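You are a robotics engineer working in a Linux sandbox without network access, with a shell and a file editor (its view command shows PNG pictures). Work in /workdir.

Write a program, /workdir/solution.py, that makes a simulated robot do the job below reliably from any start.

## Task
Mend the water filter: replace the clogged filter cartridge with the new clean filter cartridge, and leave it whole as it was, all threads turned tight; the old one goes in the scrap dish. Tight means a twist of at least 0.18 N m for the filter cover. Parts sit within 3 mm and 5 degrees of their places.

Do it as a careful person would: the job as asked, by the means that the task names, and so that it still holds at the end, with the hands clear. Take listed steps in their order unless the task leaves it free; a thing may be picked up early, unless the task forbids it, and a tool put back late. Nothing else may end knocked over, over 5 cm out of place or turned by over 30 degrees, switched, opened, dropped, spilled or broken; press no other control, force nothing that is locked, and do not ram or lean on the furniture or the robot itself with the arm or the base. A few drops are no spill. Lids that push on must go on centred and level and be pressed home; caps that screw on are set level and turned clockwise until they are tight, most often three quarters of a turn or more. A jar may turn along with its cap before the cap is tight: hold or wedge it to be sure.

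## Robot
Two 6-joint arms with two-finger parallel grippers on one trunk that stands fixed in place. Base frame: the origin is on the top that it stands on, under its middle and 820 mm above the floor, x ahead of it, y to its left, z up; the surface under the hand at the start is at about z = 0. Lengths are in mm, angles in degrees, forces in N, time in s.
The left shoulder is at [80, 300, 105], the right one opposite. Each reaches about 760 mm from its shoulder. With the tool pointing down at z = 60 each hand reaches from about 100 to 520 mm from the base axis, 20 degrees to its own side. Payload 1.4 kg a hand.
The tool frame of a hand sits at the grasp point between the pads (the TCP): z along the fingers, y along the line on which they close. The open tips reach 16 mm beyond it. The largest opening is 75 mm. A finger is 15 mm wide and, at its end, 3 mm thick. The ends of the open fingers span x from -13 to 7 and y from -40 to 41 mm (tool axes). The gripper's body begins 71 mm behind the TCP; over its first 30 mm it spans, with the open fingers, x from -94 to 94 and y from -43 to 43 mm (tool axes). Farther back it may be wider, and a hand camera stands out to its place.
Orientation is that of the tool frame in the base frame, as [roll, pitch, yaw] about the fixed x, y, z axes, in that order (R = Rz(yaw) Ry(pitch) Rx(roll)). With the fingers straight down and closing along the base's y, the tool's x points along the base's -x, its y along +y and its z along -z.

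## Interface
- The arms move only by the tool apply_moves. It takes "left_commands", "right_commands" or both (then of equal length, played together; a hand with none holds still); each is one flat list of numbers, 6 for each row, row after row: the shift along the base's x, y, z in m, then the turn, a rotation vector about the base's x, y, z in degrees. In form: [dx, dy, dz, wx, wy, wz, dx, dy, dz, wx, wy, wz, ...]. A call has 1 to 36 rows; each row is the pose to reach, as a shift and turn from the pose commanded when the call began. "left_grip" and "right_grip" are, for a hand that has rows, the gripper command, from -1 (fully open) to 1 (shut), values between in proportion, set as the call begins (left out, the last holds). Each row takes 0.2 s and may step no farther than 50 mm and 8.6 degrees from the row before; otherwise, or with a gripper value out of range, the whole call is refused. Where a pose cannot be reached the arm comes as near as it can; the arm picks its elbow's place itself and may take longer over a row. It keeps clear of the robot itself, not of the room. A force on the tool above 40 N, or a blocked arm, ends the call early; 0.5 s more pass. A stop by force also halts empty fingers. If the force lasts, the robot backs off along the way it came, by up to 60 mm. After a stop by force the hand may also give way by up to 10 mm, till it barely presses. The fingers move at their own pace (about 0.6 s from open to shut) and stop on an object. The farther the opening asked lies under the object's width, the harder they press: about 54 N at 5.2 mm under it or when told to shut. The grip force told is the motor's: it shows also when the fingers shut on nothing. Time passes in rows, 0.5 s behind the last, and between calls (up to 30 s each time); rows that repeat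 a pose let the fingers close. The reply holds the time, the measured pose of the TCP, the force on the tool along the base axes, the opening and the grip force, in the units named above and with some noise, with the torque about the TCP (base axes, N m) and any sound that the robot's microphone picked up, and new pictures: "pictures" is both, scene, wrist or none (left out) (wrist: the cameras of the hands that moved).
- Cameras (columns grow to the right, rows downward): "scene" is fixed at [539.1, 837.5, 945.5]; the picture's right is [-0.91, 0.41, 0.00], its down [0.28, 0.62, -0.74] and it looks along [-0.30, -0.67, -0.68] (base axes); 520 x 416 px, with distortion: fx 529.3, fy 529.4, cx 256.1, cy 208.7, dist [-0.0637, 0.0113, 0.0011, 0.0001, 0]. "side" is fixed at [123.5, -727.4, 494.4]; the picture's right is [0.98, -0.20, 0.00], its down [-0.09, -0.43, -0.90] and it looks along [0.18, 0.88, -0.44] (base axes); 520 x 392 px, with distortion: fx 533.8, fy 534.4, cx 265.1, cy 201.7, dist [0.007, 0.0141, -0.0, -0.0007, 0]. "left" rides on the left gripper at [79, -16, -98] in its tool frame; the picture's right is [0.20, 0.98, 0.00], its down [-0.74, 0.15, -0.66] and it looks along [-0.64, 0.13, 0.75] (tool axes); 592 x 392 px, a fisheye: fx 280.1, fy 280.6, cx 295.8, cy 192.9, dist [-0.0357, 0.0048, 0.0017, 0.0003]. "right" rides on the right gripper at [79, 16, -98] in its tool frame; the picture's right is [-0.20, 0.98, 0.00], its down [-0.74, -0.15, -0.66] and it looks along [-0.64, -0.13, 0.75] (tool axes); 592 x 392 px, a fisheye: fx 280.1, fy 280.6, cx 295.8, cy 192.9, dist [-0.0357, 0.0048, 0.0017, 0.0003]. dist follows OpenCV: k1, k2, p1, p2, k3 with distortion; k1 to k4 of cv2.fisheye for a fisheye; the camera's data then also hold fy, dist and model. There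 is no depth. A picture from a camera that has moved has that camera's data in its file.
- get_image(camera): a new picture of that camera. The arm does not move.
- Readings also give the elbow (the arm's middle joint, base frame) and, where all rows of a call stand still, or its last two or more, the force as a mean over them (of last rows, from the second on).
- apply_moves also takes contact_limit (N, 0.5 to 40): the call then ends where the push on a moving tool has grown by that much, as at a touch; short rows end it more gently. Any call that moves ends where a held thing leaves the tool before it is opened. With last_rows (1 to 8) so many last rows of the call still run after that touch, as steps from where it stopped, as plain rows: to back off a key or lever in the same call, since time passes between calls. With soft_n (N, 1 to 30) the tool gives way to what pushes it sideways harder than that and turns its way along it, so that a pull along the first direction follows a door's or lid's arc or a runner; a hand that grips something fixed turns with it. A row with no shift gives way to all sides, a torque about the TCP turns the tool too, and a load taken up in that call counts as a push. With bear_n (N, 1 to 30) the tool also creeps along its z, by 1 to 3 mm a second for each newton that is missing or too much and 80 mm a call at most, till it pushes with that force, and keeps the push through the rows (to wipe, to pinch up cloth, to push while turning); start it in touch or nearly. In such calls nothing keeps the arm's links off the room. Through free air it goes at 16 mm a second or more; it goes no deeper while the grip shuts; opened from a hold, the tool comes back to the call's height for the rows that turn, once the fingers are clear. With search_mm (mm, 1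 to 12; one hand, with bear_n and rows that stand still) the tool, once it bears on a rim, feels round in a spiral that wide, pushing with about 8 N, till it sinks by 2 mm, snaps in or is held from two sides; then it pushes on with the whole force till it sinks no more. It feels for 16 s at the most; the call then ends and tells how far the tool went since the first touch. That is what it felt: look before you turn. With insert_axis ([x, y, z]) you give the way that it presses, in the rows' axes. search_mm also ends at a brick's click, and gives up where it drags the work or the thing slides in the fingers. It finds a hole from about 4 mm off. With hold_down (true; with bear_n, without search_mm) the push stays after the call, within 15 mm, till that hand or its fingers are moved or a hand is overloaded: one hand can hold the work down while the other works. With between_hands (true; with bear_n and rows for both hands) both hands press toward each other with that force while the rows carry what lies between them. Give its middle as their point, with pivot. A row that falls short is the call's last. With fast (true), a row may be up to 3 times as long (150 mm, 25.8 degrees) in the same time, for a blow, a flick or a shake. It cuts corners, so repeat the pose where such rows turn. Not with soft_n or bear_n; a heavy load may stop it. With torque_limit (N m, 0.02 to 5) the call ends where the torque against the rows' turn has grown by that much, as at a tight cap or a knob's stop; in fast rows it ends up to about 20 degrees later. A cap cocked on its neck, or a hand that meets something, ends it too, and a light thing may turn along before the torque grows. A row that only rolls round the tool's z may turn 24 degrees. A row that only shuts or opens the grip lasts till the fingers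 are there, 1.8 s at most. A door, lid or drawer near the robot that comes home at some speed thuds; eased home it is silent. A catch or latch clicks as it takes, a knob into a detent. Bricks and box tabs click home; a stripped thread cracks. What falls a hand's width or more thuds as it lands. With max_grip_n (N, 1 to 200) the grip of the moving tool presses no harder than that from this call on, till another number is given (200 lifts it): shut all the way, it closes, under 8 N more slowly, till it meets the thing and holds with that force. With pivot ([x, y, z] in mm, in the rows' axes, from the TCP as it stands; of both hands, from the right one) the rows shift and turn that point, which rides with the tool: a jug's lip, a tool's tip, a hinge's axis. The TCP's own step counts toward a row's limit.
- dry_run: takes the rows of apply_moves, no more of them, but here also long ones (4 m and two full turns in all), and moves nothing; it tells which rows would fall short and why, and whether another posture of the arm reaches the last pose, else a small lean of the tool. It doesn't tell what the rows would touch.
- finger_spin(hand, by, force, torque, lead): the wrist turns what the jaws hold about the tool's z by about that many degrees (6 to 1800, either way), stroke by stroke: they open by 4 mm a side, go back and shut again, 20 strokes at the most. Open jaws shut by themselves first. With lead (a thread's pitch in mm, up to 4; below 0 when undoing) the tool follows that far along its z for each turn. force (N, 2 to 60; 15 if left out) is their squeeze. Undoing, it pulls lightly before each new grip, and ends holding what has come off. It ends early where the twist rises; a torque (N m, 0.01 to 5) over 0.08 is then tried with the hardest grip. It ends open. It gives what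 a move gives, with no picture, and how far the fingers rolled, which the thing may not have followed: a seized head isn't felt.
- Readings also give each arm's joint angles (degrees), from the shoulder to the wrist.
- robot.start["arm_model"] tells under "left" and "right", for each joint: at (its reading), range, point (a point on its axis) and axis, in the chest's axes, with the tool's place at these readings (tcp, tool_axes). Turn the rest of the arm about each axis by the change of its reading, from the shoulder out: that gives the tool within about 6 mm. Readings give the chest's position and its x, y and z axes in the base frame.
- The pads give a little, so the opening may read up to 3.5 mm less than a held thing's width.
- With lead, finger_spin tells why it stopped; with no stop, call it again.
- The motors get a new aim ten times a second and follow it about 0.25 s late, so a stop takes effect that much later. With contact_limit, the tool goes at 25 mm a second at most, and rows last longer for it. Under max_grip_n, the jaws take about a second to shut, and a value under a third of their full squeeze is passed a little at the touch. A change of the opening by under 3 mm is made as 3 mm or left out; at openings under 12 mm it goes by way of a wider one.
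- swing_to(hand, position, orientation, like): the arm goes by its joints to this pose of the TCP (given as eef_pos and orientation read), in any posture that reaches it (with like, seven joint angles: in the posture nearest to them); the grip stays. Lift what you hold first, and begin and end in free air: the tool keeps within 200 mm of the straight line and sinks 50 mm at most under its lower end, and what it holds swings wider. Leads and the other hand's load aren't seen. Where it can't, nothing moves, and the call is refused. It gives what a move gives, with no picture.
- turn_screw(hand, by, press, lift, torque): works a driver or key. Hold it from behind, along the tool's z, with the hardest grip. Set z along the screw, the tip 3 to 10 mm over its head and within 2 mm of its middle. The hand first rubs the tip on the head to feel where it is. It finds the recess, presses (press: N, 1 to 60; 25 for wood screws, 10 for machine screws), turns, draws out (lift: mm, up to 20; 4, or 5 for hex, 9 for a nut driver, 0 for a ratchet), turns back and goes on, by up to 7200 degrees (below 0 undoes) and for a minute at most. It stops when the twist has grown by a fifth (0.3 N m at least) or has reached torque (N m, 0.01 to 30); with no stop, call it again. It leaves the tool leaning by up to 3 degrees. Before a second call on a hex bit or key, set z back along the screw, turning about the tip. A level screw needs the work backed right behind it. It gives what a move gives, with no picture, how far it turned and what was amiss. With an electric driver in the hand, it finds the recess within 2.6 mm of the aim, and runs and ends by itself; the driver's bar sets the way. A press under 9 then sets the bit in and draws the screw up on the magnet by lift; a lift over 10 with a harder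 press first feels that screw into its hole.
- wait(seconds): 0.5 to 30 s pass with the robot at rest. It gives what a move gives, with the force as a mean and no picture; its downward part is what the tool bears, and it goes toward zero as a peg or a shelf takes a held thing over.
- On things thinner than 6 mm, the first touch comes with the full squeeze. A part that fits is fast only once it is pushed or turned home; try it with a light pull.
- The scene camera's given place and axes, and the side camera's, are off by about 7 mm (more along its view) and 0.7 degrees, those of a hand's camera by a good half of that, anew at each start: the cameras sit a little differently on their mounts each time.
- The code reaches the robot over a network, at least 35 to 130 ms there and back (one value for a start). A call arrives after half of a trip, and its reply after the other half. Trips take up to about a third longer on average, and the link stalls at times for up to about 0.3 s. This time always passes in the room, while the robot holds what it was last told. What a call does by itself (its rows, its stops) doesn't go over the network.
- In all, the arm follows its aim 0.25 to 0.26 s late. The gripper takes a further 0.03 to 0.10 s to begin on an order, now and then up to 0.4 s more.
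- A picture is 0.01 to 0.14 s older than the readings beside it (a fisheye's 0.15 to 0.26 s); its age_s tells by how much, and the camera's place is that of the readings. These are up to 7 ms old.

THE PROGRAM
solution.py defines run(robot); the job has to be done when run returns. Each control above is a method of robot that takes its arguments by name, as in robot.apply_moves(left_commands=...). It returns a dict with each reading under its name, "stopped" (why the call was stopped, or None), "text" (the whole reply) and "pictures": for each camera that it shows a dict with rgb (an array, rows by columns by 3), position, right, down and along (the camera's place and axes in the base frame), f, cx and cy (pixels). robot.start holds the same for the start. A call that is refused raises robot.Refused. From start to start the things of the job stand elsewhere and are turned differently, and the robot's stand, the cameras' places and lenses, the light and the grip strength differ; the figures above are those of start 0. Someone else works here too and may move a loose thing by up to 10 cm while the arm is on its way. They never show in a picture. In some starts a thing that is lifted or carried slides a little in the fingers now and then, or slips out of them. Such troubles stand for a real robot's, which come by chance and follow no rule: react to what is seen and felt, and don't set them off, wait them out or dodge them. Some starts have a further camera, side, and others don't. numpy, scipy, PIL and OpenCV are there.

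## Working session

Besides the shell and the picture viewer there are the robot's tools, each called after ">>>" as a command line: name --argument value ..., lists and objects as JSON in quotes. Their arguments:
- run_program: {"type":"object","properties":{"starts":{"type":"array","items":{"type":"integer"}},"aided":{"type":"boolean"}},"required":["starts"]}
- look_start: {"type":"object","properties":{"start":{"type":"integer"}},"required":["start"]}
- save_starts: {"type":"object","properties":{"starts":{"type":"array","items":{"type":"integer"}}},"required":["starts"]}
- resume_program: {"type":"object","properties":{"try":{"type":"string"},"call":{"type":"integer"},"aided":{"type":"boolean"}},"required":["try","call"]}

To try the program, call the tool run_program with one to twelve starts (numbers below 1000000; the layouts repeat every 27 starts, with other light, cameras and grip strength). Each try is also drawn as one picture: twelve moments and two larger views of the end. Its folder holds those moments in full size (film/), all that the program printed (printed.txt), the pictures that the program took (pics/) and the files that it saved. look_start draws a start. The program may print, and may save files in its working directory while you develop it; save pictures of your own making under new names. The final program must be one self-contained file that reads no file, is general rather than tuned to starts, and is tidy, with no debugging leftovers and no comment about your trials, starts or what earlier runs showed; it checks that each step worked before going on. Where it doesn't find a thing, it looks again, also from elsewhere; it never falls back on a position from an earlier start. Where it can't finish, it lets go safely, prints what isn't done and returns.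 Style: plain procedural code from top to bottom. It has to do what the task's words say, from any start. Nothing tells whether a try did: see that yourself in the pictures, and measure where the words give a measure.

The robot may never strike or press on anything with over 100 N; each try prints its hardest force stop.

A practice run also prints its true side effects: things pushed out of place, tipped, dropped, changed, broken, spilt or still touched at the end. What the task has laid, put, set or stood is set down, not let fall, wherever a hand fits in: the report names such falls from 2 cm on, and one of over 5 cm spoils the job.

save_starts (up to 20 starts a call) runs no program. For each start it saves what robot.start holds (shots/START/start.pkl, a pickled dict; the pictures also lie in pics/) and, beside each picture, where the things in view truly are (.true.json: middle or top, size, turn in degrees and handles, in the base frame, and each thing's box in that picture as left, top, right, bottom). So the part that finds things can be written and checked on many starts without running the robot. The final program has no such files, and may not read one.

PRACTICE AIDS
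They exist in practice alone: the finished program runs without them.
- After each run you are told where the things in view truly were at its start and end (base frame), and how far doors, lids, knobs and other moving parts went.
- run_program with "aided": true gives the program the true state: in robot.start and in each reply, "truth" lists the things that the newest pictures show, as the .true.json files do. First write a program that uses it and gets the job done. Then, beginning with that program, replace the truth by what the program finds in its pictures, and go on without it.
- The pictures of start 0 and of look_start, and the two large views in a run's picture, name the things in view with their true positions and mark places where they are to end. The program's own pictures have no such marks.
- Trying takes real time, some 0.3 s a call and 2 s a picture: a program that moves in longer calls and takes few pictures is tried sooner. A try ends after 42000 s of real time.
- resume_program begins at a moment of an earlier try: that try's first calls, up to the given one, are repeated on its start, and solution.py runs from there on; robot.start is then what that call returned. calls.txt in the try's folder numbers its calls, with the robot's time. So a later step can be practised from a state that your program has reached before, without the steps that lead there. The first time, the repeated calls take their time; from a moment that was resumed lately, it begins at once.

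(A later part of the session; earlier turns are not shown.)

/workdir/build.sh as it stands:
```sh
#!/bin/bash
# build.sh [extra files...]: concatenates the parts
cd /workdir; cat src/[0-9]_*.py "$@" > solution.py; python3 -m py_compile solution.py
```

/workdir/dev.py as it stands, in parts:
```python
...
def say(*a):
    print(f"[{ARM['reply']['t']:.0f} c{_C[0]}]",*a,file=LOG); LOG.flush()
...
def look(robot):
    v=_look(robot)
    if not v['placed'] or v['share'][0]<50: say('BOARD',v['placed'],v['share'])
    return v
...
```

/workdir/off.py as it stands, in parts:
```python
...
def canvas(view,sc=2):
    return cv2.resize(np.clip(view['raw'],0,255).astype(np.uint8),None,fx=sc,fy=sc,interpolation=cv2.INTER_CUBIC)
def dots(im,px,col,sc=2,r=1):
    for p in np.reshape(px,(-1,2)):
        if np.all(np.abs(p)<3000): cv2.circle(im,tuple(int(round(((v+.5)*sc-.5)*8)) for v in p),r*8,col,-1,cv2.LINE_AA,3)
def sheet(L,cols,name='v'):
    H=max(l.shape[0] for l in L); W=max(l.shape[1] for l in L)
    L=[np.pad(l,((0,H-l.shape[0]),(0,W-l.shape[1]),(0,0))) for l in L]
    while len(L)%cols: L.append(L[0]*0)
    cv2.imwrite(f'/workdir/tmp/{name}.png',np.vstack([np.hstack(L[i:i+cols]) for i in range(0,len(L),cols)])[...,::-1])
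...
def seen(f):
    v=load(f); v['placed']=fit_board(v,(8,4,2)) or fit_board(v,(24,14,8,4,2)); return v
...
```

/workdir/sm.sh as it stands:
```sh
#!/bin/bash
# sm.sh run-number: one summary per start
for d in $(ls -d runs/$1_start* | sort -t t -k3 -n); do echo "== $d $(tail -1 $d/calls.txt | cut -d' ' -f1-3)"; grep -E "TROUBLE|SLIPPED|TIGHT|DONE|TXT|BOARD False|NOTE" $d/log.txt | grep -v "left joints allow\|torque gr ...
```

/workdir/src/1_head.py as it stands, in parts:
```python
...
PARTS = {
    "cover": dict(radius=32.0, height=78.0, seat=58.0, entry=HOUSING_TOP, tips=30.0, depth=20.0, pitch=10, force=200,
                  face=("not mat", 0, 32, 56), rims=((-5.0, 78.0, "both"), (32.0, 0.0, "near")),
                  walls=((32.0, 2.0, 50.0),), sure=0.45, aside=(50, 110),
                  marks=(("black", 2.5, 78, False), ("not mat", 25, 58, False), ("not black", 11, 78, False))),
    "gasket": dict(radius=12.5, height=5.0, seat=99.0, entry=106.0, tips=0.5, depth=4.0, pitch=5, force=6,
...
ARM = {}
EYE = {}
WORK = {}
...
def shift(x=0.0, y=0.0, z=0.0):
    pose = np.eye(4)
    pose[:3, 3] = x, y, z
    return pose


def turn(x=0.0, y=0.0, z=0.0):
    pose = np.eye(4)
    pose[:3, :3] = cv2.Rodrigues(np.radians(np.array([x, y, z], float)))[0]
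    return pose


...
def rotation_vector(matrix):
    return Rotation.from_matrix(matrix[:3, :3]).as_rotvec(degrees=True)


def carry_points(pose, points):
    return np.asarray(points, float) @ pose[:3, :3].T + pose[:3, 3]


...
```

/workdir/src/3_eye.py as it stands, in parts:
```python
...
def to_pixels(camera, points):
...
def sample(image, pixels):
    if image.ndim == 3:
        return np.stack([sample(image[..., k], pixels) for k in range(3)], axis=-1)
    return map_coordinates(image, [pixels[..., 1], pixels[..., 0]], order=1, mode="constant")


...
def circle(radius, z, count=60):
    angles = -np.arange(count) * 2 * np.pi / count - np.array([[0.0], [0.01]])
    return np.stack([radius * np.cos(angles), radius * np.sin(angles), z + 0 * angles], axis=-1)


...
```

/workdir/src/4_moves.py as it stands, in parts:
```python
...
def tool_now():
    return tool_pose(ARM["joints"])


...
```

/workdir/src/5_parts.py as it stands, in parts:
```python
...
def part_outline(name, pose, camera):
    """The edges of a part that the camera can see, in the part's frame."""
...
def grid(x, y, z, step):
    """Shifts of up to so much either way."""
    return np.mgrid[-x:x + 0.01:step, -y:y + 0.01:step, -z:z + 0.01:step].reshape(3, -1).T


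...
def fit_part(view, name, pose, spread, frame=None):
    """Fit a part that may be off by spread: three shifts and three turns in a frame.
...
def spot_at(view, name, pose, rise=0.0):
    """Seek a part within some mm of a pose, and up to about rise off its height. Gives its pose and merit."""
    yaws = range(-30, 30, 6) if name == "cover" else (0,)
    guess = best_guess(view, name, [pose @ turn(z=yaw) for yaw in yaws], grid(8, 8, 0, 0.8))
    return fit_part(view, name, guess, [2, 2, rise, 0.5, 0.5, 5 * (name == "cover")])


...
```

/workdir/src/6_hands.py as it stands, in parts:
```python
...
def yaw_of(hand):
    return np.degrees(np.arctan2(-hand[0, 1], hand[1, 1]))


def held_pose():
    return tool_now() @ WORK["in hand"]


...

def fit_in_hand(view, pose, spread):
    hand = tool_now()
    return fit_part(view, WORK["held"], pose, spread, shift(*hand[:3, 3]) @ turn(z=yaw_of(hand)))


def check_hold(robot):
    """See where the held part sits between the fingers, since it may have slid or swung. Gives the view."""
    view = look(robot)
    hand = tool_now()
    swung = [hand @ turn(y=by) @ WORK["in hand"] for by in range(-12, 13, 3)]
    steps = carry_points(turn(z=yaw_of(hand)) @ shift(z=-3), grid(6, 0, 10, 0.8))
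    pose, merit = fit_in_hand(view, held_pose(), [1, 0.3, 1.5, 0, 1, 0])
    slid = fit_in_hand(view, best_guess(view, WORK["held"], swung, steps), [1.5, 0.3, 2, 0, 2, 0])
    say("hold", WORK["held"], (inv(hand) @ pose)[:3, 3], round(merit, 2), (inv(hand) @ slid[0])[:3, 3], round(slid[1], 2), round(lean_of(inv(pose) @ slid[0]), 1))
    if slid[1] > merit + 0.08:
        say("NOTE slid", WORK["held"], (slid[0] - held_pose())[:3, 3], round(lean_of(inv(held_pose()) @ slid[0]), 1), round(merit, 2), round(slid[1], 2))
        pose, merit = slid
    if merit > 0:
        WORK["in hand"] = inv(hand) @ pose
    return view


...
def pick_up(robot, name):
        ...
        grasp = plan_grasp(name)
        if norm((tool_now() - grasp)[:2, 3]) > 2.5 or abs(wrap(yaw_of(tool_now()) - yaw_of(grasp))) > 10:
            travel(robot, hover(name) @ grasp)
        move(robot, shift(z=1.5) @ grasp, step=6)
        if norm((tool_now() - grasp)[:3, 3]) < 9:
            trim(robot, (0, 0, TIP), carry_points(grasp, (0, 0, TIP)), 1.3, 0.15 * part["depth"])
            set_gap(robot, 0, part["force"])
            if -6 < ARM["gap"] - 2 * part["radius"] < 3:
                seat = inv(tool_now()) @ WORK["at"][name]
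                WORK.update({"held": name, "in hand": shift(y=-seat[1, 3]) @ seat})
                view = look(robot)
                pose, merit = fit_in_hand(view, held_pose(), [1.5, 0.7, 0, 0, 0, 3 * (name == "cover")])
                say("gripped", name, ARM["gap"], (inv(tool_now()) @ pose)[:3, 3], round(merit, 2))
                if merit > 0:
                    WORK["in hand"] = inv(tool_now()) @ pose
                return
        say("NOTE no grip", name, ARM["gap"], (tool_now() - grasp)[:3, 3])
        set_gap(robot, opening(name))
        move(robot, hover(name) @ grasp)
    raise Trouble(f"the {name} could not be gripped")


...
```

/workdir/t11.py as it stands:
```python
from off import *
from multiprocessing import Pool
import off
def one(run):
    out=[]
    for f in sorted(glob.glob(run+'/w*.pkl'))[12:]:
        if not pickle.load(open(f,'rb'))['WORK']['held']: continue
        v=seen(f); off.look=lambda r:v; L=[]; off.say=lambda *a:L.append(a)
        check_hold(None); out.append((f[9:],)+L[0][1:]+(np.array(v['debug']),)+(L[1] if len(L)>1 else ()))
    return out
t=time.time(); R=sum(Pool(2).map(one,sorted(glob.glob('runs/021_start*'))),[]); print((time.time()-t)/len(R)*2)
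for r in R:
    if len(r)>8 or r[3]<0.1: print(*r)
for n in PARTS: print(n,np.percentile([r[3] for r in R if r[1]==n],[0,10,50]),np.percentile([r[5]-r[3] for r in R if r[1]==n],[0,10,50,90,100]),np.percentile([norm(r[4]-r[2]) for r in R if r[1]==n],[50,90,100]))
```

View /workdir/tmp/v.png

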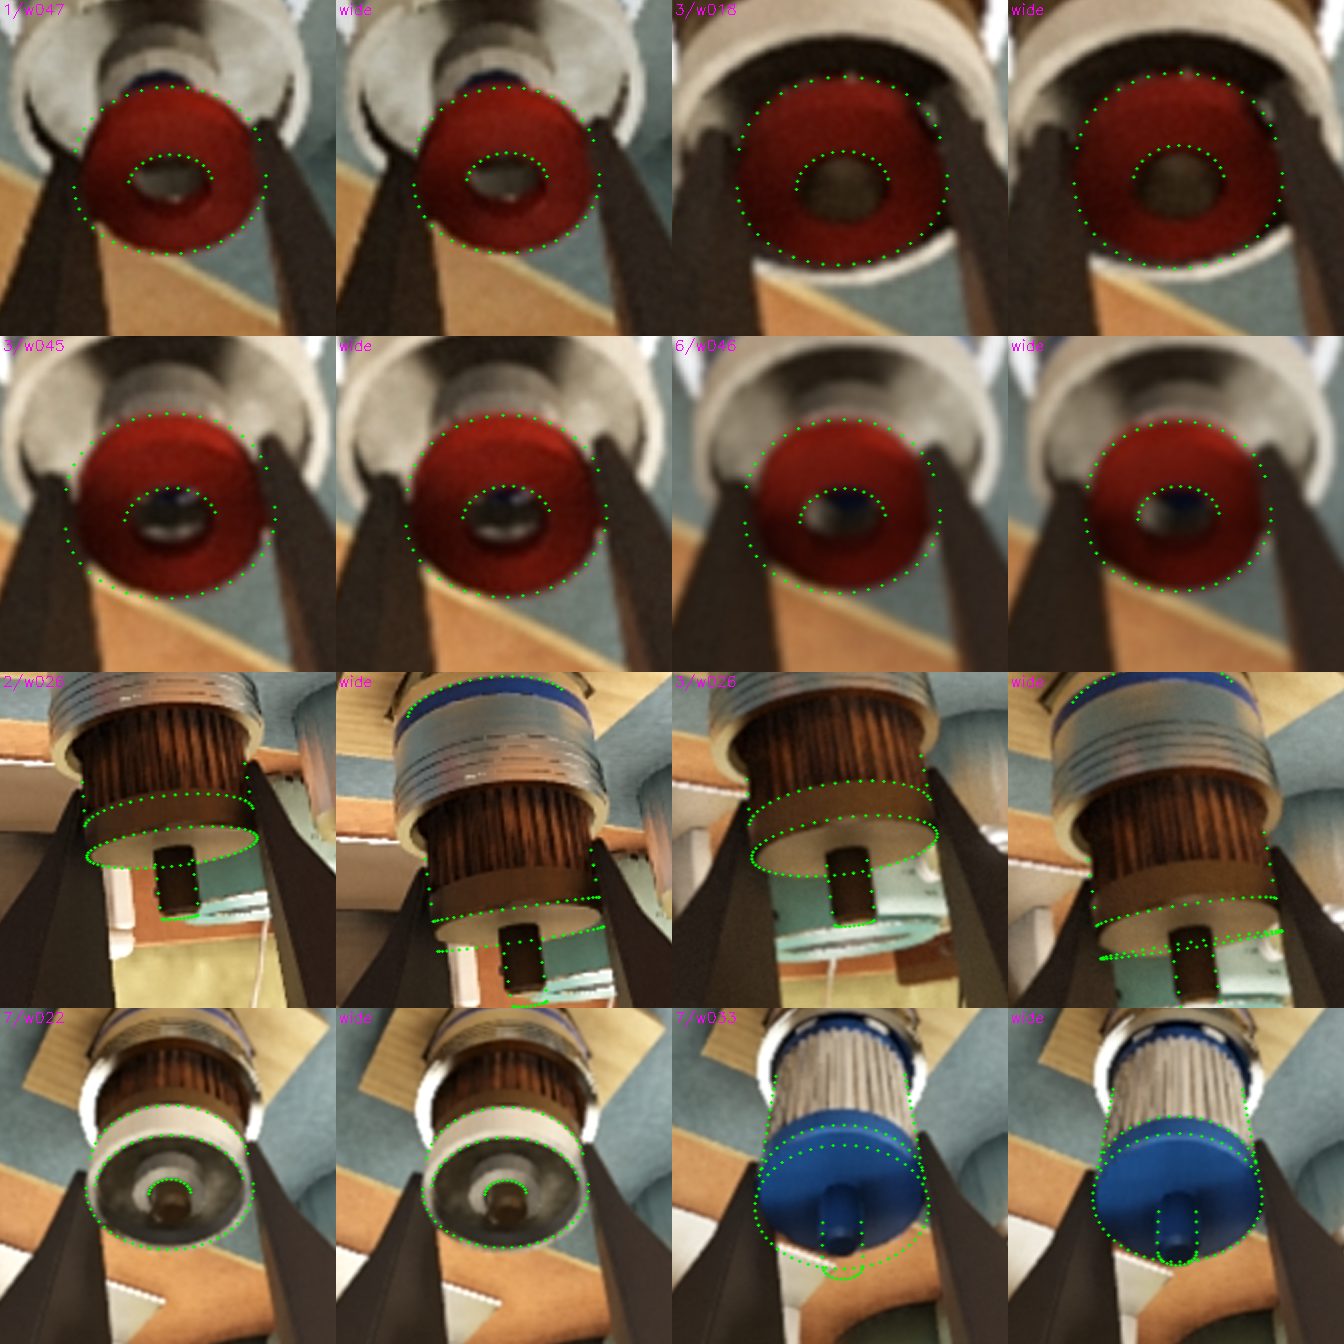

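```bash
cd /workdir && python3 - <<'EOF'
p='src/6_hands.py'; s=open(p).read()
s=s.replace('''def fit_in_hand(view, pose, spread):
    hand = tool_now()
    return fit_part(view, WORK["held"], pose, spread, shift(*hand[:3, 3]) @ turn(z=yaw_of(hand)))
''','''def fit_in_hand(view, pose, spread):
    """Fit the held part, with the spread along the hand's level axes. The rubber gasket is squashed by the grip."""
    name, hand = WORK["held"], tool_now()
    width = min(1.0, (ARM["gap"] + 0.9) / 2 / PARTS[name]["radius"]) if name == "gasket" else 1.0
    squash = hand @ np.diag([1, width, 1, 1]) @ inv(hand)
    pose, merit = fit_part(view, name, squash @ pose, spread, shift(*hand[:3, 3]) @ turn(z=yaw_of(hand)))
    pose = inv(squash) @ pose
    return shift(*pose[:3, 3]) @ turn(*rotation_vector(pose)), merit
''')
s=s.replace('''    hand = tool_now()
    swung = [''','''    hand, depth = tool_now(), PARTS[WORK["held"]]["depth"]
    swung = [''')
s=s.replace('shift(z=-3), grid(6, 0, 10, 0.8))','shift(z=-0.15 * depth), grid(min(6, depth), 0, depth / 2, 0.8))')
s=s.replace('merit + 0.08','merit + 0.15')
open(p,'w').write(s)
EOF
cat >> t11.py <<'EOF'
print(np.array([np.r_[r[2],r[4],r[6]] for r in R if r[1]=='gasket'])[::2])
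EOF
python3 t11.py
```

```text
0.15599094986156292
start2/w026.pkl old cartridge [28.17 -0.1  50.55] 0.03 [34.64 -0.14 41.63] 0.14 13.2 [0.59 0.97]
start3/w026.pkl old cartridge [31.25 -0.02 51.37] 0.05 [37.45 -0.01 41.87] 0.09 13.7 [0.54 0.96]
start7/w022.pkl strainer [-0.6  -0.03 19.04] 0.02 [-0.69 -0.18 20.17] 0.16 2.0 [0.91 0.59]
start7/w032.pkl new cartridge [ 3.12  0.15 58.68] -0.04 [ 2.7   0.08 64.28] 0.33 1.5 [0.78 0.95] NOTE slid new cartridge [ 0.71  0.49 -5.76] 1.1 -0.04 0.33
start7/w033.pkl new cartridge [ 3.73  0.21 58.4 ] -0.09 [ 2.38  0.01 64.05] 0.25 2.3 [0.7  0.93] NOTE slid new cartridge [ 1.04  0.67 -5.49] 1.5 -0.09 0.25
start7/w034.pkl new cartridge [ 3.12  0.2  59.05] -0.06 [ 2.48  0.1  64.26] 0.34 1.9 [0.79 0.94] NOTE slid new cartridge [ 0.86  0.67 -5.71] 1.3 -0.06 0.34
start7/w035.pkl new cartridge [ 3.15  0.22 58.06] -0.09 [ 2.03  0.05 64.18] 0.32 1.9 [0.77 0.91] NOTE slid new cartridge [ 1.3   1.   -5.57] 1.7 -0.09 0.32
start7/w036.pkl new cartridge [ 2.83  0.07 58.65] -0.07 [ 2.55  0.09 64.3 ] 0.34 1.3 [0.79 0.94] NOTE slid new cartridge [ 0.81  0.61 -5.76] 1.2 -0.07 0.34
start7/w037.pkl new cartridge [ 3.34  0.2  57.7 ] -0.12 [ 2.36  0.07 64.07] 0.32 1.6 [0.77 0.91] NOTE slid new cartridge [ 1.03  0.79 -5.49] 1.5 -0.12 0.32
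cover [0.1  0.13 0.23] [-0.01  0.    0.    0.01  0.02] [0.02 0.09 0.19]
gasket [0.15 0.17 0.38] [-0.07 -0.03  0.    0.09  0.15] [1.15 1.87 3.72]
strainer [0.02 0.11 0.21] [-0.08 -0.02  0.    0.    0.14] [0.11 0.84 2.98]
old cartridge [0.03 0.07 0.22] [-0.39 -0.31 -0.04  0.03  0.11] [11.09 14.11 14.82]
new cartridge [-0.12 -0.07  0.3 ] [-0.38 -0.26 -0.01  0.4   0.44] [ 1.85  8.75 11.21]
[[-2.26  0.12 16.15 -3.29  0.04 16.93  4.3 ]
 [ 0.76 -0.04 17.93  0.1  -0.12 18.81  0.6 ]
 [ 0.47 -0.1  18.36 -0.07 -0.15 19.08  0.5 ]
 [-2.5   0.24 15.71 -4.99  0.11 18.46  4.9 ]
 [-0.24  0.   17.54 -0.64 -0.07 18.1   0.4 ]
 [-0.61 -0.03 18.12 -0.95 -0.09 18.59  0.5 ]
 [-0.66 -0.05 17.54 -1.44 -0.19 18.53  0.7 ]
 [-0.13 -0.04 17.44 -0.67 -0.14 18.12  0.5 ]
 [-0.64 -0.1  18.14 -1.04 -0.18 18.62  0.7 ]
 [-2.98  0.05 18.29 -3.85 -0.02 19.42  1.5 ]
 [-0.91 -0.   17.99 -1.67 -0.07 19.06  0.7 ]
 [-1.53 -0.11 18.9  -2.27 -0.2  19.93  1.1 ]
 [-1.16 -0.03 17.55 -1.45 -0.08 17.94  0.3 ]
 [-0.17 -0.15 18.42 -0.25 -0.16 18.55  0.  ]
 [-1.64  0.02 16.19 -3.34 -0.18 17.82  5.4 ]
 [-0.5   0.15 16.67 -1.    0.11 16.78  4.1 ]
 [-0.66 -0.06 18.6  -1.41 -0.17 19.7   0.5 ]
 [-0.99 -0.16 19.22 -2.18 -0.37 20.92  2.1 ]
 [-0.88 -0.07 17.76 -2.38 -0.2  18.7   7.2 ]]
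```

```bash
cd /workdir && python3 - <<'EOF'
p='src/6_hands.py'; s=open(p).read()
s=s.replace('''hand @ turn(y=by) @ WORK["in hand"] for by''','''hand @ turn(y=by) @ WORK["as gripped"] for by''')
s=s.replace('''    pose, merit = fit_in_hand(view, held_pose(), [1, 0.3, 1.5, 0, 1, 0])''','''    pose, merit = fit_in_hand(view, hand @ WORK["as gripped"], [1, 0.3, min(1.5, 0.2 * depth), 0, 1, 0])''')
s=s.replace('''        pose, merit = slid
    if merit > 0:''','''        pose, merit = slid
        WORK["as gripped"] = inv(hand) @ pose
    if merit > 0:''')
s=s.replace('if slid[1] > merit + 0.15:','if slid[1] > max(merit + 0.15, 0):')
s=s.replace('''                WORK.update({"held": name, "in hand": shift(y=-seat[1, 3]) @ seat})
                view = look(robot)
                pose, merit = fit_in_hand(view, held_pose(), [1.5, 0.7, 0, 0, 0, 3 * (name == "cover")])
                say("gripped", name, ARM["gap"], (inv(tool_now()) @ pose)[:3, 3], round(merit, 2))
                if merit > 0:
                    WORK["in hand"] = inv(tool_now()) @ pose
                return
''','''                note_grip(robot, name)
                return
''').replace('''                seat = inv(tool_now()) @ WORK["at"][name]
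''','')
s=s.replace('''def check_hold(robot):''','''def note_grip(robot, name):
    """See where a part that has just been gripped sits between the fingers."""
    seat = inv(tool_now()) @ WORK["at"][name]
    WORK.update({"held": name, "in hand": shift(y=-seat[1, 3]) @ seat})
    view = look(robot)
    pose, merit = fit_in_hand(view, held_pose(), [1.5, 0.7, 0, 0, 0, 3 * (name == "cover")])
    say("gripped", name, ARM["gap"], (inv(tool_now()) @ pose)[:3, 3], round(merit, 2))
    if merit > 0:
        WORK["in hand"] = inv(tool_now()) @ pose
    WORK["as gripped"] = WORK["in hand"]


def check_hold(robot):''')
open(p,'w').write(s)
EOF
sed -i 's/TROUBLE|SLIPPED|TIGHT|DONE|TXT|BOARD False|NOTE/SLIPPED|TIGHT|TXT|BOARD False|NOTE/' sm.sh; ./build.sh dev.py
```

```text
(no output)
```

>>> run_program --starts '[2,5,7]' --aided true

```text
start 2: the program ran to its end; ended at 821 s after 523 calls; force stops 0; side effects: none; picture: runs/022_start2/film.png
truly, at the start (base frame, mm): clean filter cartridge middle [360.0, -192.0, 50.0], turned -88.0 degrees; filter cover middle [307.0, -85.0, 88.0], turned -88.0 degrees; filter scrap top [256.0, 186.0, 16.0], turned -88.0 degrees; roller heater switch middle [447.0, 266.0, 28.0], turned to -0.0 degrees (shut 0.0, open 50.0); hair dryer switch middle [342.0, 386.0, 48.0], turned to -0.0 degrees (shut 0.0, open 50.0); roller heater lid middle [514.0, 343.0, 102.0], turned to -0.0 degrees (shut 0.0, open 95.0); hair dryer middle [325.0, 353.0, 36.0], turned -88.0 degrees; roller heater middle [515.0, 343.0, 35.0], turned -88.0 degrees; rechargeable cell middle [392.0, -407.0, 8.0], turned -68.0 degrees; curling wand cord middle [549.0, -318.0, 49.0]; hot roller middle [347.0, 443.0, 30.0], turned 92.0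 degrees; curling wand switch middle [286.0, -409.0, 44.0], turned to -0.0 degrees (shut 0.0, open 50.0); wax heat dial middle [424.0, 115.0, 40.0], turned to 0.0 degrees (shut 0.0, open 140.0); toothbrush charger middle [557.0, -271.0, 17.0], turned -88.0 degrees; scrap dish middle [256.0, 186.0, 22.0], turned -88.0 degrees; battery charger middle [529.0, -412.0, 14.0], turned -88.0 degrees
truly, at the end (base frame, mm): clean filter cartridge middle [306.0, -86.0, 68.0], turned -71.0 degrees; filter cover middle [307.0, -85.0, 88.0], turned 86.0 degrees; clogged filter cartridge middle [255.0, 181.0, 54.0], turned -57.0 degrees; filter scrap top [256.0, 186.0, 16.0], turned -88.0 degrees; hair dryer switch middle [342.0, 386.0, 48.0], turned to -0.0 degrees (shut 0.0, open 50.0); hair dryer middle [325.0, 353.0, 36.0], turned -88.0 degrees; hot roller middle [347.0, 443.0, 30.0], turned 92.0 degrees; curling wand switch middle [286.0, -409.0, 44.0], turned to -0.0 degrees (shut 0.0, open 50.0); roller heater lid middle [514.0, 343.0, 102.0], turned to -0.0 degrees (shut 0.0, open 95.0); roller heater switch middle [447.0, 266.0, 28.0], turned to -0.0 degrees (shut 0.0, open 50.0); cleaner start button middle [419.0, 535.0, 25.0], slid to -0.0 (shut 0.0, open 3.0); water filter housing middle [307.0, -85.0, 38.0], turned -91.0 degrees; scrap dish middle [256.0, 186.0, 22.0], turned -88.0 degrees; roller heater middle [515.0, 343.0, 35.0], turned -88.0 degrees; curling wand middle [294.0, -509.0, 18.0], turned -88.0 degrees; rechargeable cell middle [392.0, -407.0, 8.0], turned -68.0 degrees
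truly, parts that move: roller heater switch turns from 0 (shut) to 50 (open) degrees: -0 at the start, -0 to -0 on the way, -0 at the end; hair dryer switch turns from 0 (shut) to 50 (open) degrees: -0 at the start, -0 to -0 on the way, -0 at the end; roller heater lid turns from 0 (shut) to 95 (open) degrees: -0 at the start, -0 to -0 on the way, -0 at the end; curling wand switch turns from 0 (shut) to 50 (open) degrees: -0 at the start, -0 to -0 on the way, -0 at the end; wax heat dial turns from 0 (shut) to 140 (open) degrees: 0 at the start, 0 to 0 on the way, 0 at the end; nail lamp button slides from 0 (shut) to 3 (open) mm: -0 at the start, -0 to -0 on the way, -0 at the end; cleaner start button slides from 0 (shut) to 3 (open) mm: -0 at the start, -0 to -0 on the way, -0 at the end; ultrasonic cleaner lid turns from 0 (shut) to 100 (open) degrees: -0 at the start, -0 to -0 on the way, -0 at the end
The cover slipped out of the fingers.
Done: the new cartridge is in, the cover is tight, and the old cartridge is in the dish.

start 5: the program ran to its end; ended at 409 s after 248 calls; force stops 0; side effects: none; picture: runs/022_start5/film.png
truly, at the start (base frame, mm): clean filter cartridge middle [373.0, -121.0, 50.0], turned -84.0 degrees; filter cover middle [312.0, -18.0, 88.0], turned -84.0 degrees; filter scrap top [242.0, 248.0, 16.0], turned -84.0 degrees; roller heater switch middle [426.0, 342.0, 28.0], turned to -0.0 degrees (shut 0.0, open 50.0); rechargeable cell middle [420.0, -333.0, 8.0], turned -64.0 degrees; curling wand switch middle [315.0, -343.0, 44.0], turned to -0.0 degrees (shut 0.0, open 50.0); wax heat dial middle [414.0, 190.0, 40.0], turned to 0.0 degrees (shut 0.0, open 140.0); roller heater lid middle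 [487.0, 424.0, 102.0], turned to -0.0 degrees (shut 0.0, open 95.0); wax warmer middle [501.0, 199.0, 38.0], turned -84.0 degrees; curling wand middle [330.0, -442.0, 18.0], turned -84.0 degrees; sprung minus contact middle [544.0, -329.0, 24.0], slid to -0.0 (shut 0.0, open 4.0); roller heater middle [488.0, 424.0, 35.0], turned -84.0 degrees; battery charger middle [557.0, -328.0, 14.0], turned -84.0 degrees; curling wand cord middle [570.0, -233.0, 49.0]; scrap dish middle [242.0, 248.0, 22.0], turned -84.0 degrees; hair dryer switch middle [312.0, 454.0, 48.0], turned to -0.0 degrees (shut 0.0, open 50.0)
truly, at the end (base frame, mm): clean filter cartridge middle [373.0, -121.0, 50.0], turned -84.0 degrees; filter gasket middle [287.0, -138.0, 15.0], turned -47.0 degrees; filter cover middle [253.0, 91.0, 51.0], turned 130.0 degrees; clogged filter cartridge middle [312.0, -19.0, 68.0], turned -81.0 degrees; filter scrap top [242.0, 248.0, 16.0], turned -84.0 degrees; hair dryer switch middle [312.0, 454.0, 48.0], turned to -0.0 degrees (shut 0.0, open 50.0); curling wand switch middle [315.0, -343.0, 44.0], turned to -0.0 degrees (shut 0.0, open 50.0); hair dryer middle [298.0, 420.0, 36.0], turned -84.0 degrees; roller heater lid middle [487.0, 424.0, 102.0], turned to -0.0 degrees (shut 0.0, open 95.0); roller heater switch middle [426.0, 342.0, 28.0], turned to -0.0 degrees (shut 0.0, open 50.0); hot roller middle [313.0, 512.0, 30.0], turned 96.0 degrees; curling wand middle [330.0, -442.0, 18.0], turned -84.0 degrees; scrap dish middle [242.0, 248.0, 22.0], turned -84.0 degrees; roller heater middle [488.0, 424.0, 35.0], turned -84.0 degrees; rechargeable cell middle [420.0, -333.0, 8.0], turned -64.0 degrees; wax heat dial middle [414.0, 190.0, 40.0],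 turned to 0.0 degrees (shut 0.0, open 140.0)
truly, parts that move: roller heater switch turns from 0 (shut) to 50 (open) degrees: -0 at the start, -0 to -0 on the way, -0 at the end; curling wand switch turns from 0 (shut) to 50 (open) degrees: -0 at the start, -0 to -0 on the way, -0 at the end; wax heat dial turns from 0 (shut) to 140 (open) degrees: 0 at the start, 0 to 0 on the way, 0 at the end; roller heater lid turns from 0 (shut) to 95 (open) degrees: -0 at the start, -0 to -0 on the way, -0 at the end; sprung minus contact slides from 0 (shut) to 4 (open) mm: -0 at the start, -0 to -0 on the way, -0 at the end; hair dryer switch turns from 0 (shut) to 50 (open) degrees: -0 at the start, -0 to -0 on the way, -0 at the end; lavender oil bottle pump slides from 0 (shut) to 14 (open) mm: -0 at the start, -0 to -0 on the way, -0 at the end; cleaner start button slides from 0 (shut) to 3 (open) mm: -0 at the start, -0 to -0 on the way, -0 at the end
Stopped: the strainer is not to be found. Not done: strainer to the mat, old cartridge to the dish, new cartridge to the filter, strainer to the filter, gasket to the filter, cover screwed on tight.

start 7: the program ran to its end; ended at 887 s after 562 calls; force stops 0; side effects: none; picture: runs/022_start7/film.png
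truly, at the start (base frame, mm): clean filter cartridge middle [330.0, -217.0, 50.0], turned -96.0 degrees; filter cover middle [290.0, -105.0, 88.0], turned -96.0 degrees; filter scrap top [274.0, 170.0, 16.0], turned -96.0 degrees; hair dryer switch middle [384.0, 358.0, 48.0], turned to -0.0 degrees (shut 0.0, open 50.0); hair dryer middle [364.0, 327.0, 36.0], turned -96.0 degrees; roller heater switch middle [473.0, 226.0, 28.0], turned to -0.0 degrees (shut 0.0, open 50.0); curling wand cord middle [501.0, -366.0, 49.0]; hot roller middle [397.0, 414.0, 30.0], turned 84.0 degrees; roller heater lid middle [550.0, 294.0, 102.0], turned to -0.0 degrees (shut 0.0, open 95.0); nail lamp button middle [523.0, -196.0, 109.0], slid to -0.0 (shut 0.0, open 3.0); toothbrush charger middle [515.0, -321.0, 17.0], turned -96.0 degrees; roller heater middle [551.0, 294.0, 35.0], turned -96.0 degrees; rechargeable cell middle [334.0, -435.0, 8.0], turned -76.0 degrees; scrap dish middle [274.0, 170.0, 22.0], turned -96.0 degrees; sprung minus contact middle [457.0, -456.0, 24.0], slid to -0.0 (shut 0.0, open 4.0); battery charger middle [470.0, -457.0, 14.0], turned -96.0 degrees
truly, at the end (base frame, mm): clean filter cartridge middle [290.0, -105.0, 68.0], turned -72.0 degrees; filter cover middle [290.0, -105.0, 88.0], turned 77.0 degrees; clogged filter cartridge middle [272.0, 167.0, 54.0], turned -65.0 degrees; filter scrap top [274.0, 170.0, 16.0], turned -96.0 degrees; hair dryer switch middle [384.0, 358.0, 48.0], turned to -0.0 degrees (shut 0.0, open 50.0); hair dryer middle [364.0, 327.0, 36.0], turned -96.0 degrees; hot roller middle [397.0, 414.0, 30.0], turned 84.0 degrees; curling wand switch middle [229.0, -423.0, 44.0], turned to -0.0 degrees (shut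 0.0, open 50.0); water filter housing middle [290.0, -105.0, 38.0], turned -99.0 degrees; cleaner start button middle [479.0, 497.0, 25.0], slid to -0.0 (shut 0.0, open 3.0); rechargeable cell middle [334.0, -435.0, 8.0], turned -76.0 degrees; curling wand middle [224.0, -523.0, 18.0], turned -96.0 degrees; roller heater lid middle [550.0, 294.0, 102.0], turned to -0.0 degrees (shut 0.0, open 95.0); roller heater switch middle [473.0, 226.0, 28.0], turned to -0.0 degrees (shut 0.0, open 50.0); scrap dish middle [274.0, 170.0, 22.0], turned -96.0 degrees; nail lamp button middle [523.0, -196.0, 109.0], slid to -0.0 (shut 0.0, open 3.0)
truly, parts that move: hair dryer switch turns from 0 (shut) to 50 (open) degrees: -0 at the start, -0 to -0 on the way, -0 at the end; roller heater switch turns from 0 (shut) to 50 (open) degrees: -0 at the start, -0 to -0 on the way, -0 at the end; roller heater lid turns from 0 (shut) to 95 (open) degrees: -0 at the start, -0 to -0 on the way, -0 at the end; nail lamp button slides from 0 (shut) to 3 (open) mm: -0 at the start, -0 to -0 on the way, -0 at the end; sprung minus contact slides from 0 (shut) to 4 (open) mm: -0 at the start, -0 to -0 on the way, -0 at the end; curling wand switch turns from 0 (shut) to 50 (open) degrees: -0 at the start, -0 to -0 on the way, -0 at the end; cleaner start button slides from 0 (shut) to 3 (open) mm: -0 at the start, -0 to -0 on the way, -0 at the end; ultrasonic cleaner lid turns from 0 (shut) to 100 (open) degrees: -0 at the start, -0 to -0 on the way, -0 at the end
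The new cartridge slipped out of the fingers.
Done: the new cartridge is in, the cover is tight, and the old cartridge is in the dish.
```

```bash
cd /workdir && ./sm.sh 022; grep -v "  follow" runs/022_start5/log.txt | tail -42 | cut -c1-250
```

```text
== runs/022_start2 523 821.3 s
[14 c9] NOTE review new cartridge [  50.63 -108.96   12.  ] 0.4564748201438849
[225 c106] NOTE seeking cover 1.45030931375328 -2.9243702486558334
[228 c109] NOTE seeking cover -10 -100
[483 c315] NOTE slid strainer [ 0.13  0.19 -3.56] 2.2 -1.02 0.21
[582 c394] TXT apply_moves stopped in row 8 (right hand): the held thing left the tool; the commanded pose is now the measured one
[586 c395] SLIPPED cover [ 38.37 127.54 121.75] 0.0
[592 c400] NOTE seeking cover 32.96483362233738 123.90520992697944
[595 c403] NOTE seeking cover -10 -100
[811 c517] TIGHT [ 0.   0.  49.6]
The cover slipped out of the fingers.
Done: the new cartridge is in, the cover is tight, and the old cartridge is in the dish.
== runs/022_start5 248 408.6 s
[14 c9] NOTE review new cartridge [  50.37 -109.31   12.  ] 0.45
[226 c106] NOTE seeking cover 0.6166150332422262 -3.695839681533016
[229 c109] NOTE seeking cover -10 -100
[358 c210] NOTE rests off [36.77 55.97 19.55] 12.0
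[361 c213] NOTE rests off [36.52 56.85 20.51] 12.0
[365 c216] NOTE rests off [36.26 56.98 20.03] 12.0
[370 c222] NOTE seeking strainer 33.148953819030794 52.962928768825044
[376 c227] NOTE seeking strainer -10 -100
[380 c230] NOTE seeking strainer -10 110
[385 c233] NOTE seeking strainer -70 200
[389 c236] NOTE seeking strainer 60 20
[394 c239] NOTE seeking strainer -90 -40
Stopped: the strainer is not to be found. Not done: strainer to the mat, old cartridge to the dish, new cartridge to the filter, strainer to the filter, gasket to the filter, cover screwed on tight.
== runs/022_start7 562 886.6 s
[14 c9] NOTE review new cartridge [  50.66 -109.3    12.  ] 0.3978260869565217
[229 c106] NOTE seeking cover 0.35353470091479267 -2.0931483493343706
[233 c109] NOTE seeking cover -10 -100
[255 c126] NOTE slid cover [1.75 1.03 1.84] 0.2 -0.12 0.3
[426 c261] TXT apply_moves stopped in row 6 (right hand): the held thing left the tool; the commanded pose is now the measured one
[429 c262] SLIPPED new cartridge [  49.89 -109.1    90.76] 0.0
[876 c556] TIGHT [ 0.   0.  50.1]
The new cartridge slipped out of the fingers.
Done: the new cartridge is in, the cover is tight, and the old cartridge is in the dish.
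[330 c191]    trim [-0.74 -0.83 -1.77] [ True False False] [-0.02 -0.09 -0.04]
[332 c193]    trim [-0.32 -1.25 -0.39] [False False False] [-0.04 -0.09 -0.04]
[336 c197] view 31 by note_grip tool [ -0.6  -2.9 109.6] gap 40.8 clean:[373, -121, 50]t0 mesh strainer:[312, -19, 95]t0 gasket:[287, -138, 15]t0 cover:[253, 91, 51]t0 clogged:[312, -19, 68]t0 housing:[312, -18, 38]t0 scrap dish:[242, 248, 22]t0
[336 c197] gripped strainer 40.8 [-0.34  0.02 19.15] 0.05
[339 c200] view 32 by check_hold tool [ -2.3  -4.1 137.6] gap 40.8 clean:[373, -121, 50]t0 mesh strainer:[311, -21, 123]t1 gasket:[287, -138, 15]t0 cover:[253, 91, 51]t0 clogged:[312, -19, 68]t0 housing:[312, -18, 38]t0 scrap dish:[242, 248, 22]t0
[339 c200] hold strainer [-0.36  0.07 19.18] 0.16 [-0.94 -0.19 21.65] 0.1 2.8
[339 c200] spot_on_mat -> [38.8 60.1 12. ]
[346 c203] view 33 by check_hold tool [ 37.8  57.2 137. ] gap 40.8 clean:[373, -121, 50]t0 mesh strainer:[346, 44, 122]t5 cover:[253, 91, 51]t0 clogged:[312, -19, 68]t0 housing:[312, -18, 38]t0
[346 c203] hold strainer [-0.59 -0.   19.45] 0.16 [-0.65 -0.01 19.53] 0.14 0.1
[346 c203] spot_on_mat -> [38.8 60.1 12. ]
[352 c206] view 34 by check_hold tool [36.3 56.9 49.5] gap 40.8 clean:[373, -121, 50]t0 mesh strainer:[343, 43, 34]t1 cover:[253, 91, 51]t0 clogged:[312, -19, 68]t0 housing:[312, -18, 38]t0 scrap dish:[242, 248, 22]t0
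[352 c206] hold strainer [-0.39  0.01 19.34] -0.7 [-0.96 -0.13 21.54] -1.23 4.4
[358 c210] NOTE rests off [36.77 55.97 19.55] 12.0
[358 c211] view 35 by check_hold tool [35.9 54.1 38.9] gap 40.8 clean:[373, -121, 50]t0 cover:[253, 91, 51]t0 clogged:[312, -19, 68]t0 housing:[312, -18, 38]t0 scrap dish:[242, 248, 22]t0
[358 c211] hold strainer [ 0.52 -0.03 19.85] -1.23 [-1.94  0.1  20.76] -1.23 11.0
[361 c213] NOTE rests off [36.52 56.85 20.51] 12.0
[361 c214] view 36 by check_hold tool [35.6 54.9 39.9] gap 40.8 clean:[373, -121, 50]t0 cover:[253, 91, 51]t0 clogged:[312, -19, 68]t0 housing:[312, -18, 38]t0 scrap dish:[242, 248, 22]t0
[361 c214] hold strainer [-0.12  0.08 19.66] -1.23 [-2.58  0.19 21.29] -1.23 11.6
[365 c216] NOTE rests off [36.26 56.98 20.03] 12.0
[365 c217] view 37 by check_hold tool [35.4 55.1 39.4] gap 40.8 clean:[373, -121, 50]t0 cover:[253, 91, 51]t0 clogged:[312, -19, 68]t0 housing:[312, -18, 38]t0 scrap dish:[242, 248, 22]t0
[365 c217] hold strainer [ 0.32  0.07 20.38] -1.23 [-2.2   0.07 20.29] -1.23 11.0
[365 c217] release [36.33 57.19 20.01] [-2.1, -3.6, 4.8]
[370 c222] view 38 by find_part tool [32.9 52.5 49.3] gap 55.9 clean:[373, -121, 50]t0 mesh strainer:[342, 42, 23]t19 cover:[253, 91, 51]t0 clogged:[312, -19, 68]t0 housing:[312, -18, 38]t0 scrap dish:[242, 248, 22]t0
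[370 c222] spot strainer -> None
[370 c222] NOTE seeking strainer 33.148953819030794 52.962928768825044
[376 c227] view 39 by look_from tool [ 32.9  51.3 169.7] gap 55.9 clean:[373, -121, 50]t0 mesh strainer:[342, 42, 23]t19 gasket:[287, -138, 15]t0 cover:[253, 91, 51]t0 clogged:[312, -19, 68]t0 housing:[312, -18, 38]t0 scrap dish:[242, 248, 22]t0
[376 c227] spot strainer -> None
[376 c227] NOTE seeking strainer -10 -100
[380 c230] view 40 by look_from tool [ -10.3 -100.2  168.5] gap 55.9 clean:[373, -121, 50]t0 gasket:[287, -138, 15]t0 cover:[253, 91, 51]t0 clogged:[312, -19, 68]t0 housing:[312, -18, 38]t0 scrap dish:[242, 248, 22]t0
[380 c230] spot strainer -> None
[380 c230] NOTE seeking strainer -10 110
[385 c233] view 41 by look_from tool [-10.8 108.9 171.3] gap 55.9 clean:[373, -121, 50]t0 mesh strainer:[342, 42, 23]t19 cover:[253, 91, 51]t0 clogged:[312, -19, 68]t0 housing:[312, -18, 38]t0 scrap dish:[242, 248, 22]t0
[385 c233] spot strainer -> None
[385 c233] NOTE seeking strainer -70 200
[389 c236] view 42 by look_from tool [-71.4 200.  166.6] gap 55.9 clean:[373, -121, 50]t0 mesh strainer:[342, 42, 23]t19 cover:[253, 91, 51]t0 scrap dish:[242, 248, 22]t0 housing:[312, -18, 38]t0
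[389 c236] spot strainer -> None
[389 c236] NOTE seeking strainer 60 20
[394 c239] view 43 by look_from tool [ 60.8  20.1 170.7] gap 55.9 clean:[373, -121, 50]t0 mesh strainer:[342, 42, 23]t19 gasket:[287, -138, 15]t0 cover:[253, 91, 51]t0 clogged:[312, -19, 68]t0 housing:[312, -18, 38]t0
[394 c239] spot strainer -> None
[394 c239] NOTE seeking strainer -90 -40
[399 c242] view 44 by look_from tool [-90.2 -40.5 169.5] gap 55.9 clean:[373, -121, 50]t0 mesh strainer:[342, 42, 23]t19 gasket:[287, -138, 15]t0 cover:[253, 91, 51]t0 clogged:[312, -19, 68]t0 housing:[312, -18, 38]t0 scrap dish:[242, 248, 22]t0
[399 c242] spot strainer -> None
```

```bash
cd /workdir && grep -v "  follow" runs/022_start2/log.txt | grep -E "view 1[2-7] |c(9|10|11)[0-9]*\] (spot|cover|gripped|hold)|c39[0-9]|c40[0-9]" | cut -c1-220; cat > t13.py <<'EOF'
from off import *
L=[]
for a in sys.argv[1:]:
    f,n,*z=a.split(':'); v=seen(f'runs/{f}.pkl'); n=n.replace('_',' ')
    if z: p,m=spot_at(v,n,shift(*[float(x) for x in z[0].split(',')]),2*(float(z[0].split(',')[2])>25))
    else: p,m=fit_in_hand(v,tool_now()@WORK['as gripped'],[1,.3,1.5,0,1,0])
    sh=[]
    for mk in PARTS[n]['marks']:
        px=to_pixels(v['camera'],carry_points(p,circle(mk[1],mk[2],16)[0])); c=np.log(sample(v['rgb'],px)+1e-6); sh.append((mk[0],np.r_[np.median(c[:,0]-c[:,1]),np.median(c[:,1]),np.median(c[:,2]-c[:,1]),sample(v[mk[0]],px).mean(),sample(v['clear'],px).mean()]))
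    print(f,p[:3,3],round(m,2),np.array(v['debug']),EYE['mat'],v['placed'],sh)
    im=canvas(v,1); dots(im,to_pixels(v['camera'],carry_points(p,part_outline(n,p,v['camera'])[0])),(0,255,0),1); L.append(im)
sheet(L,2)
EOF
python3 t13.py 022_start2/w014:cover:0,0,58 022_start2/w015:cover:0,0,58 022_start2/w016:cover:0,0,58 022_start5/w034:strainer 022_start5/w033:strainer 022_start5/w039:strainer:36,57,18
```

```text
[187 c86] view 12 by cover_height tool [ -1.5  -0.4 103.5] gap 75.0 clean:[360, -192, 50]t0 cover:[307, -86, 97]t0 housing:[307, -85, 38]t0 scrap dish:[256, 185, 22]t0
[209 c95] view 13 by cover_height tool [ -1.2  -0.6 103.2] gap 74.7 clean:[360, -192, 50]t0 cover:[307, -85, 97]t0 housing:[307, -85, 38]t0 scrap dish:[257, 185, 22]t0
[209 c95] cover [-0.19  0.25 58.73] [-0.44 -0.05 12.82] 0.27
[225 c106] view 14 by find_part tool [ -0.2  -2.2 158.3] gap 74.7 clean:[360, -192, 50]t0 cover:[307, -85, 97]t0 housing:[307, -85, 38]t0 scrap dish:[257, 185, 22]t0
[225 c106] spot cover -> None
[228 c109] view 15 by look_from tool [  1.1  -4.  167.2] gap 74.7 clean:[360, -192, 50]t0 cover:[307, -85, 97]t0 housing:[307, -85, 38]t0 scrap dish:[257, 185, 22]t0
[228 c109] spot cover -> None
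[232 c112] view 16 by look_from tool [  -9.8 -100.9  169.1] gap 74.7 clean:[360, -192, 50]t0 cover:[307, -85, 97]t0 housing:[307, -85, 38]t0 scrap dish:[257, 185, 22]t0
[232 c112] spot cover -> [-0.2 -0.8 59.4]r[ 0. -1. 12.]
[244 c121] view 17 by note_grip tool [ -2.3  -1.7 105.6] gap 63.2 clean:[360, -192, 50]t0 cover:[308, -86, 97]t0 housing:[307, -85, 38]t0 scrap dish:[257, 185, 22]t0
[579 c390]    trim [-0.13 -1.91 -1.19] [False False False] [-0.24 -0.09 -0.02]
[582 c393] view 69 by note_grip tool [ 31.5 122.9  58.2] gap 63.2 clean:[306, -85, 68]t0 mesh strainer:[306, -85, 95]t0 gasket:[305, -86, 102]t0 cover:[337, 39, 51]t0 clogged:[255, 181, 54]t0 housing:[307, -85, 38]t0 scr
[582 c393] gripped cover 63.2 [ 5.59 -0.05 45.92] 0.22
[582 c394] TXT apply_moves stopped in row 8 (right hand): the held thing left the tool; the commanded pose is now the measured one
[582 c394] STOPPED stopped in row 8 (right hand): the held thing left the tool; the commanded pose is now the measured one
[586 c395] SLIPPED cover [ 38.37 127.54 121.75] 0.0
[586 c395] release [ 38.37 127.54 121.75] [0.9, 0.1, -0.1]
[592 c400] view 70 by find_part tool [ 33.8 123.5 224.7] gap 75.0 clean:[306, -85, 68]t0 mesh strainer:[306, -85, 95]t0 gasket:[305, -86, 102]t0 cover:[341, 44, 51]t0 clogged:[255, 181, 54]t0 housing:[307, -85, 38]t0 scr
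[592 c400] spot cover -> None
[592 c400] NOTE seeking cover 32.96483362233738 123.90520992697944
[595 c403] view 71 by look_from tool [ 33.2 124.2 164.3] gap 75.0 clean:[306, -85, 68]t0 mesh strainer:[306, -85, 95]t0 gasket:[305, -86, 102]t0 cover:[341, 44, 51]t0 clogged:[255, 181, 54]t0 housing:[307, -85, 38]t0 scr
[595 c403] spot cover -> None
[595 c403] NOTE seeking cover -10 -100
[601 c406] view 72 by look_from tool [ -11.  -100.1  168.9] gap 75.0 clean:[306, -85, 68]t0 mesh strainer:[306, -85, 95]t0 gasket:[305, -86, 102]t0 cover:[341, 44, 51]t0 clogged:[255, 181, 54]t0 housing:[307, -85, 38]t0
[601 c406] spot cover -> [ 38.1 129.1  12. ]r[-0.  0.  5.]
[601 c406] MOVED cover mat [ 38.11 129.15  12.  ]
022_start2/w014 [-0.19 -0.37 59.54] -0.06 [0.75 0.49] [162.56 174.94 171.75] True [('black', array([ 0.47, -1.3 , -0.47,  0.26,  1.  ])), ('not mat', array([ 0.24, -0.28, -0.24,  0.92,  1.  ])), ('not black', array([0.07, 0.41, 0.02, 1.  , 1.  ]))]
022_start2/w015 [-0.43 -0.64 60.07] -0.95 [0.72 0.31] [165.34 178.36 175.12] True [('black', array([ 0.37, -1.  , -0.37,  0.  ,  1.  ])), ('not mat', array([ 0.25, -0.25, -0.23,  0.86,  1.  ])), ('not black', array([0.08, 0.39, 0.02, 1.  , 1.  ]))]
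022_start2/w016 [-0.2  -0.85 59.38] 0.43 [0.88 0.8 ] [171.78 185.31 181.92] True [('black', array([ 0.41, -1.9 , -0.31,  1.  ,  1.  ])), ('not mat', array([ 0.19, -0.05, -0.13,  0.72,  1.  ])), ('not black', array([ 0.08,  0.36, -0.  ,  1.  ,  1.  ]))]
022_start5/w034 [37.4  57.72 29.37] -0.7 [0.45 0.36] [105.68 113.17 105.73] True [('white', array([ 0.25, -0.25, -0.18,  0.11,  0.76])), ('not red', array([ 0.26, -1.  , -0.22,  1.  ,  1.  ]))]
022_start5/w033 [ 41.12  59.05 116.92] 0.16 [0.91 0.7 ] [112.22 120.67 112.68] True [('white', array([ 0.2 ,  0.01, -0.11,  0.47,  0.77])), ('not red', array([ 0.2 , -0.14, -0.12,  1.  ,  1.  ]))]
022_start5/w039 [35.69 55.65 18.  ] -0.29 [0.46 0.64] [136.94 146.09 139.18] True [('white', array([ 0.12,  0.21, -0.05,  0.53,  1.  ])), ('not red', array([ 0.18, -0.05, -0.14,  1.  ,  1.  ]))]
```

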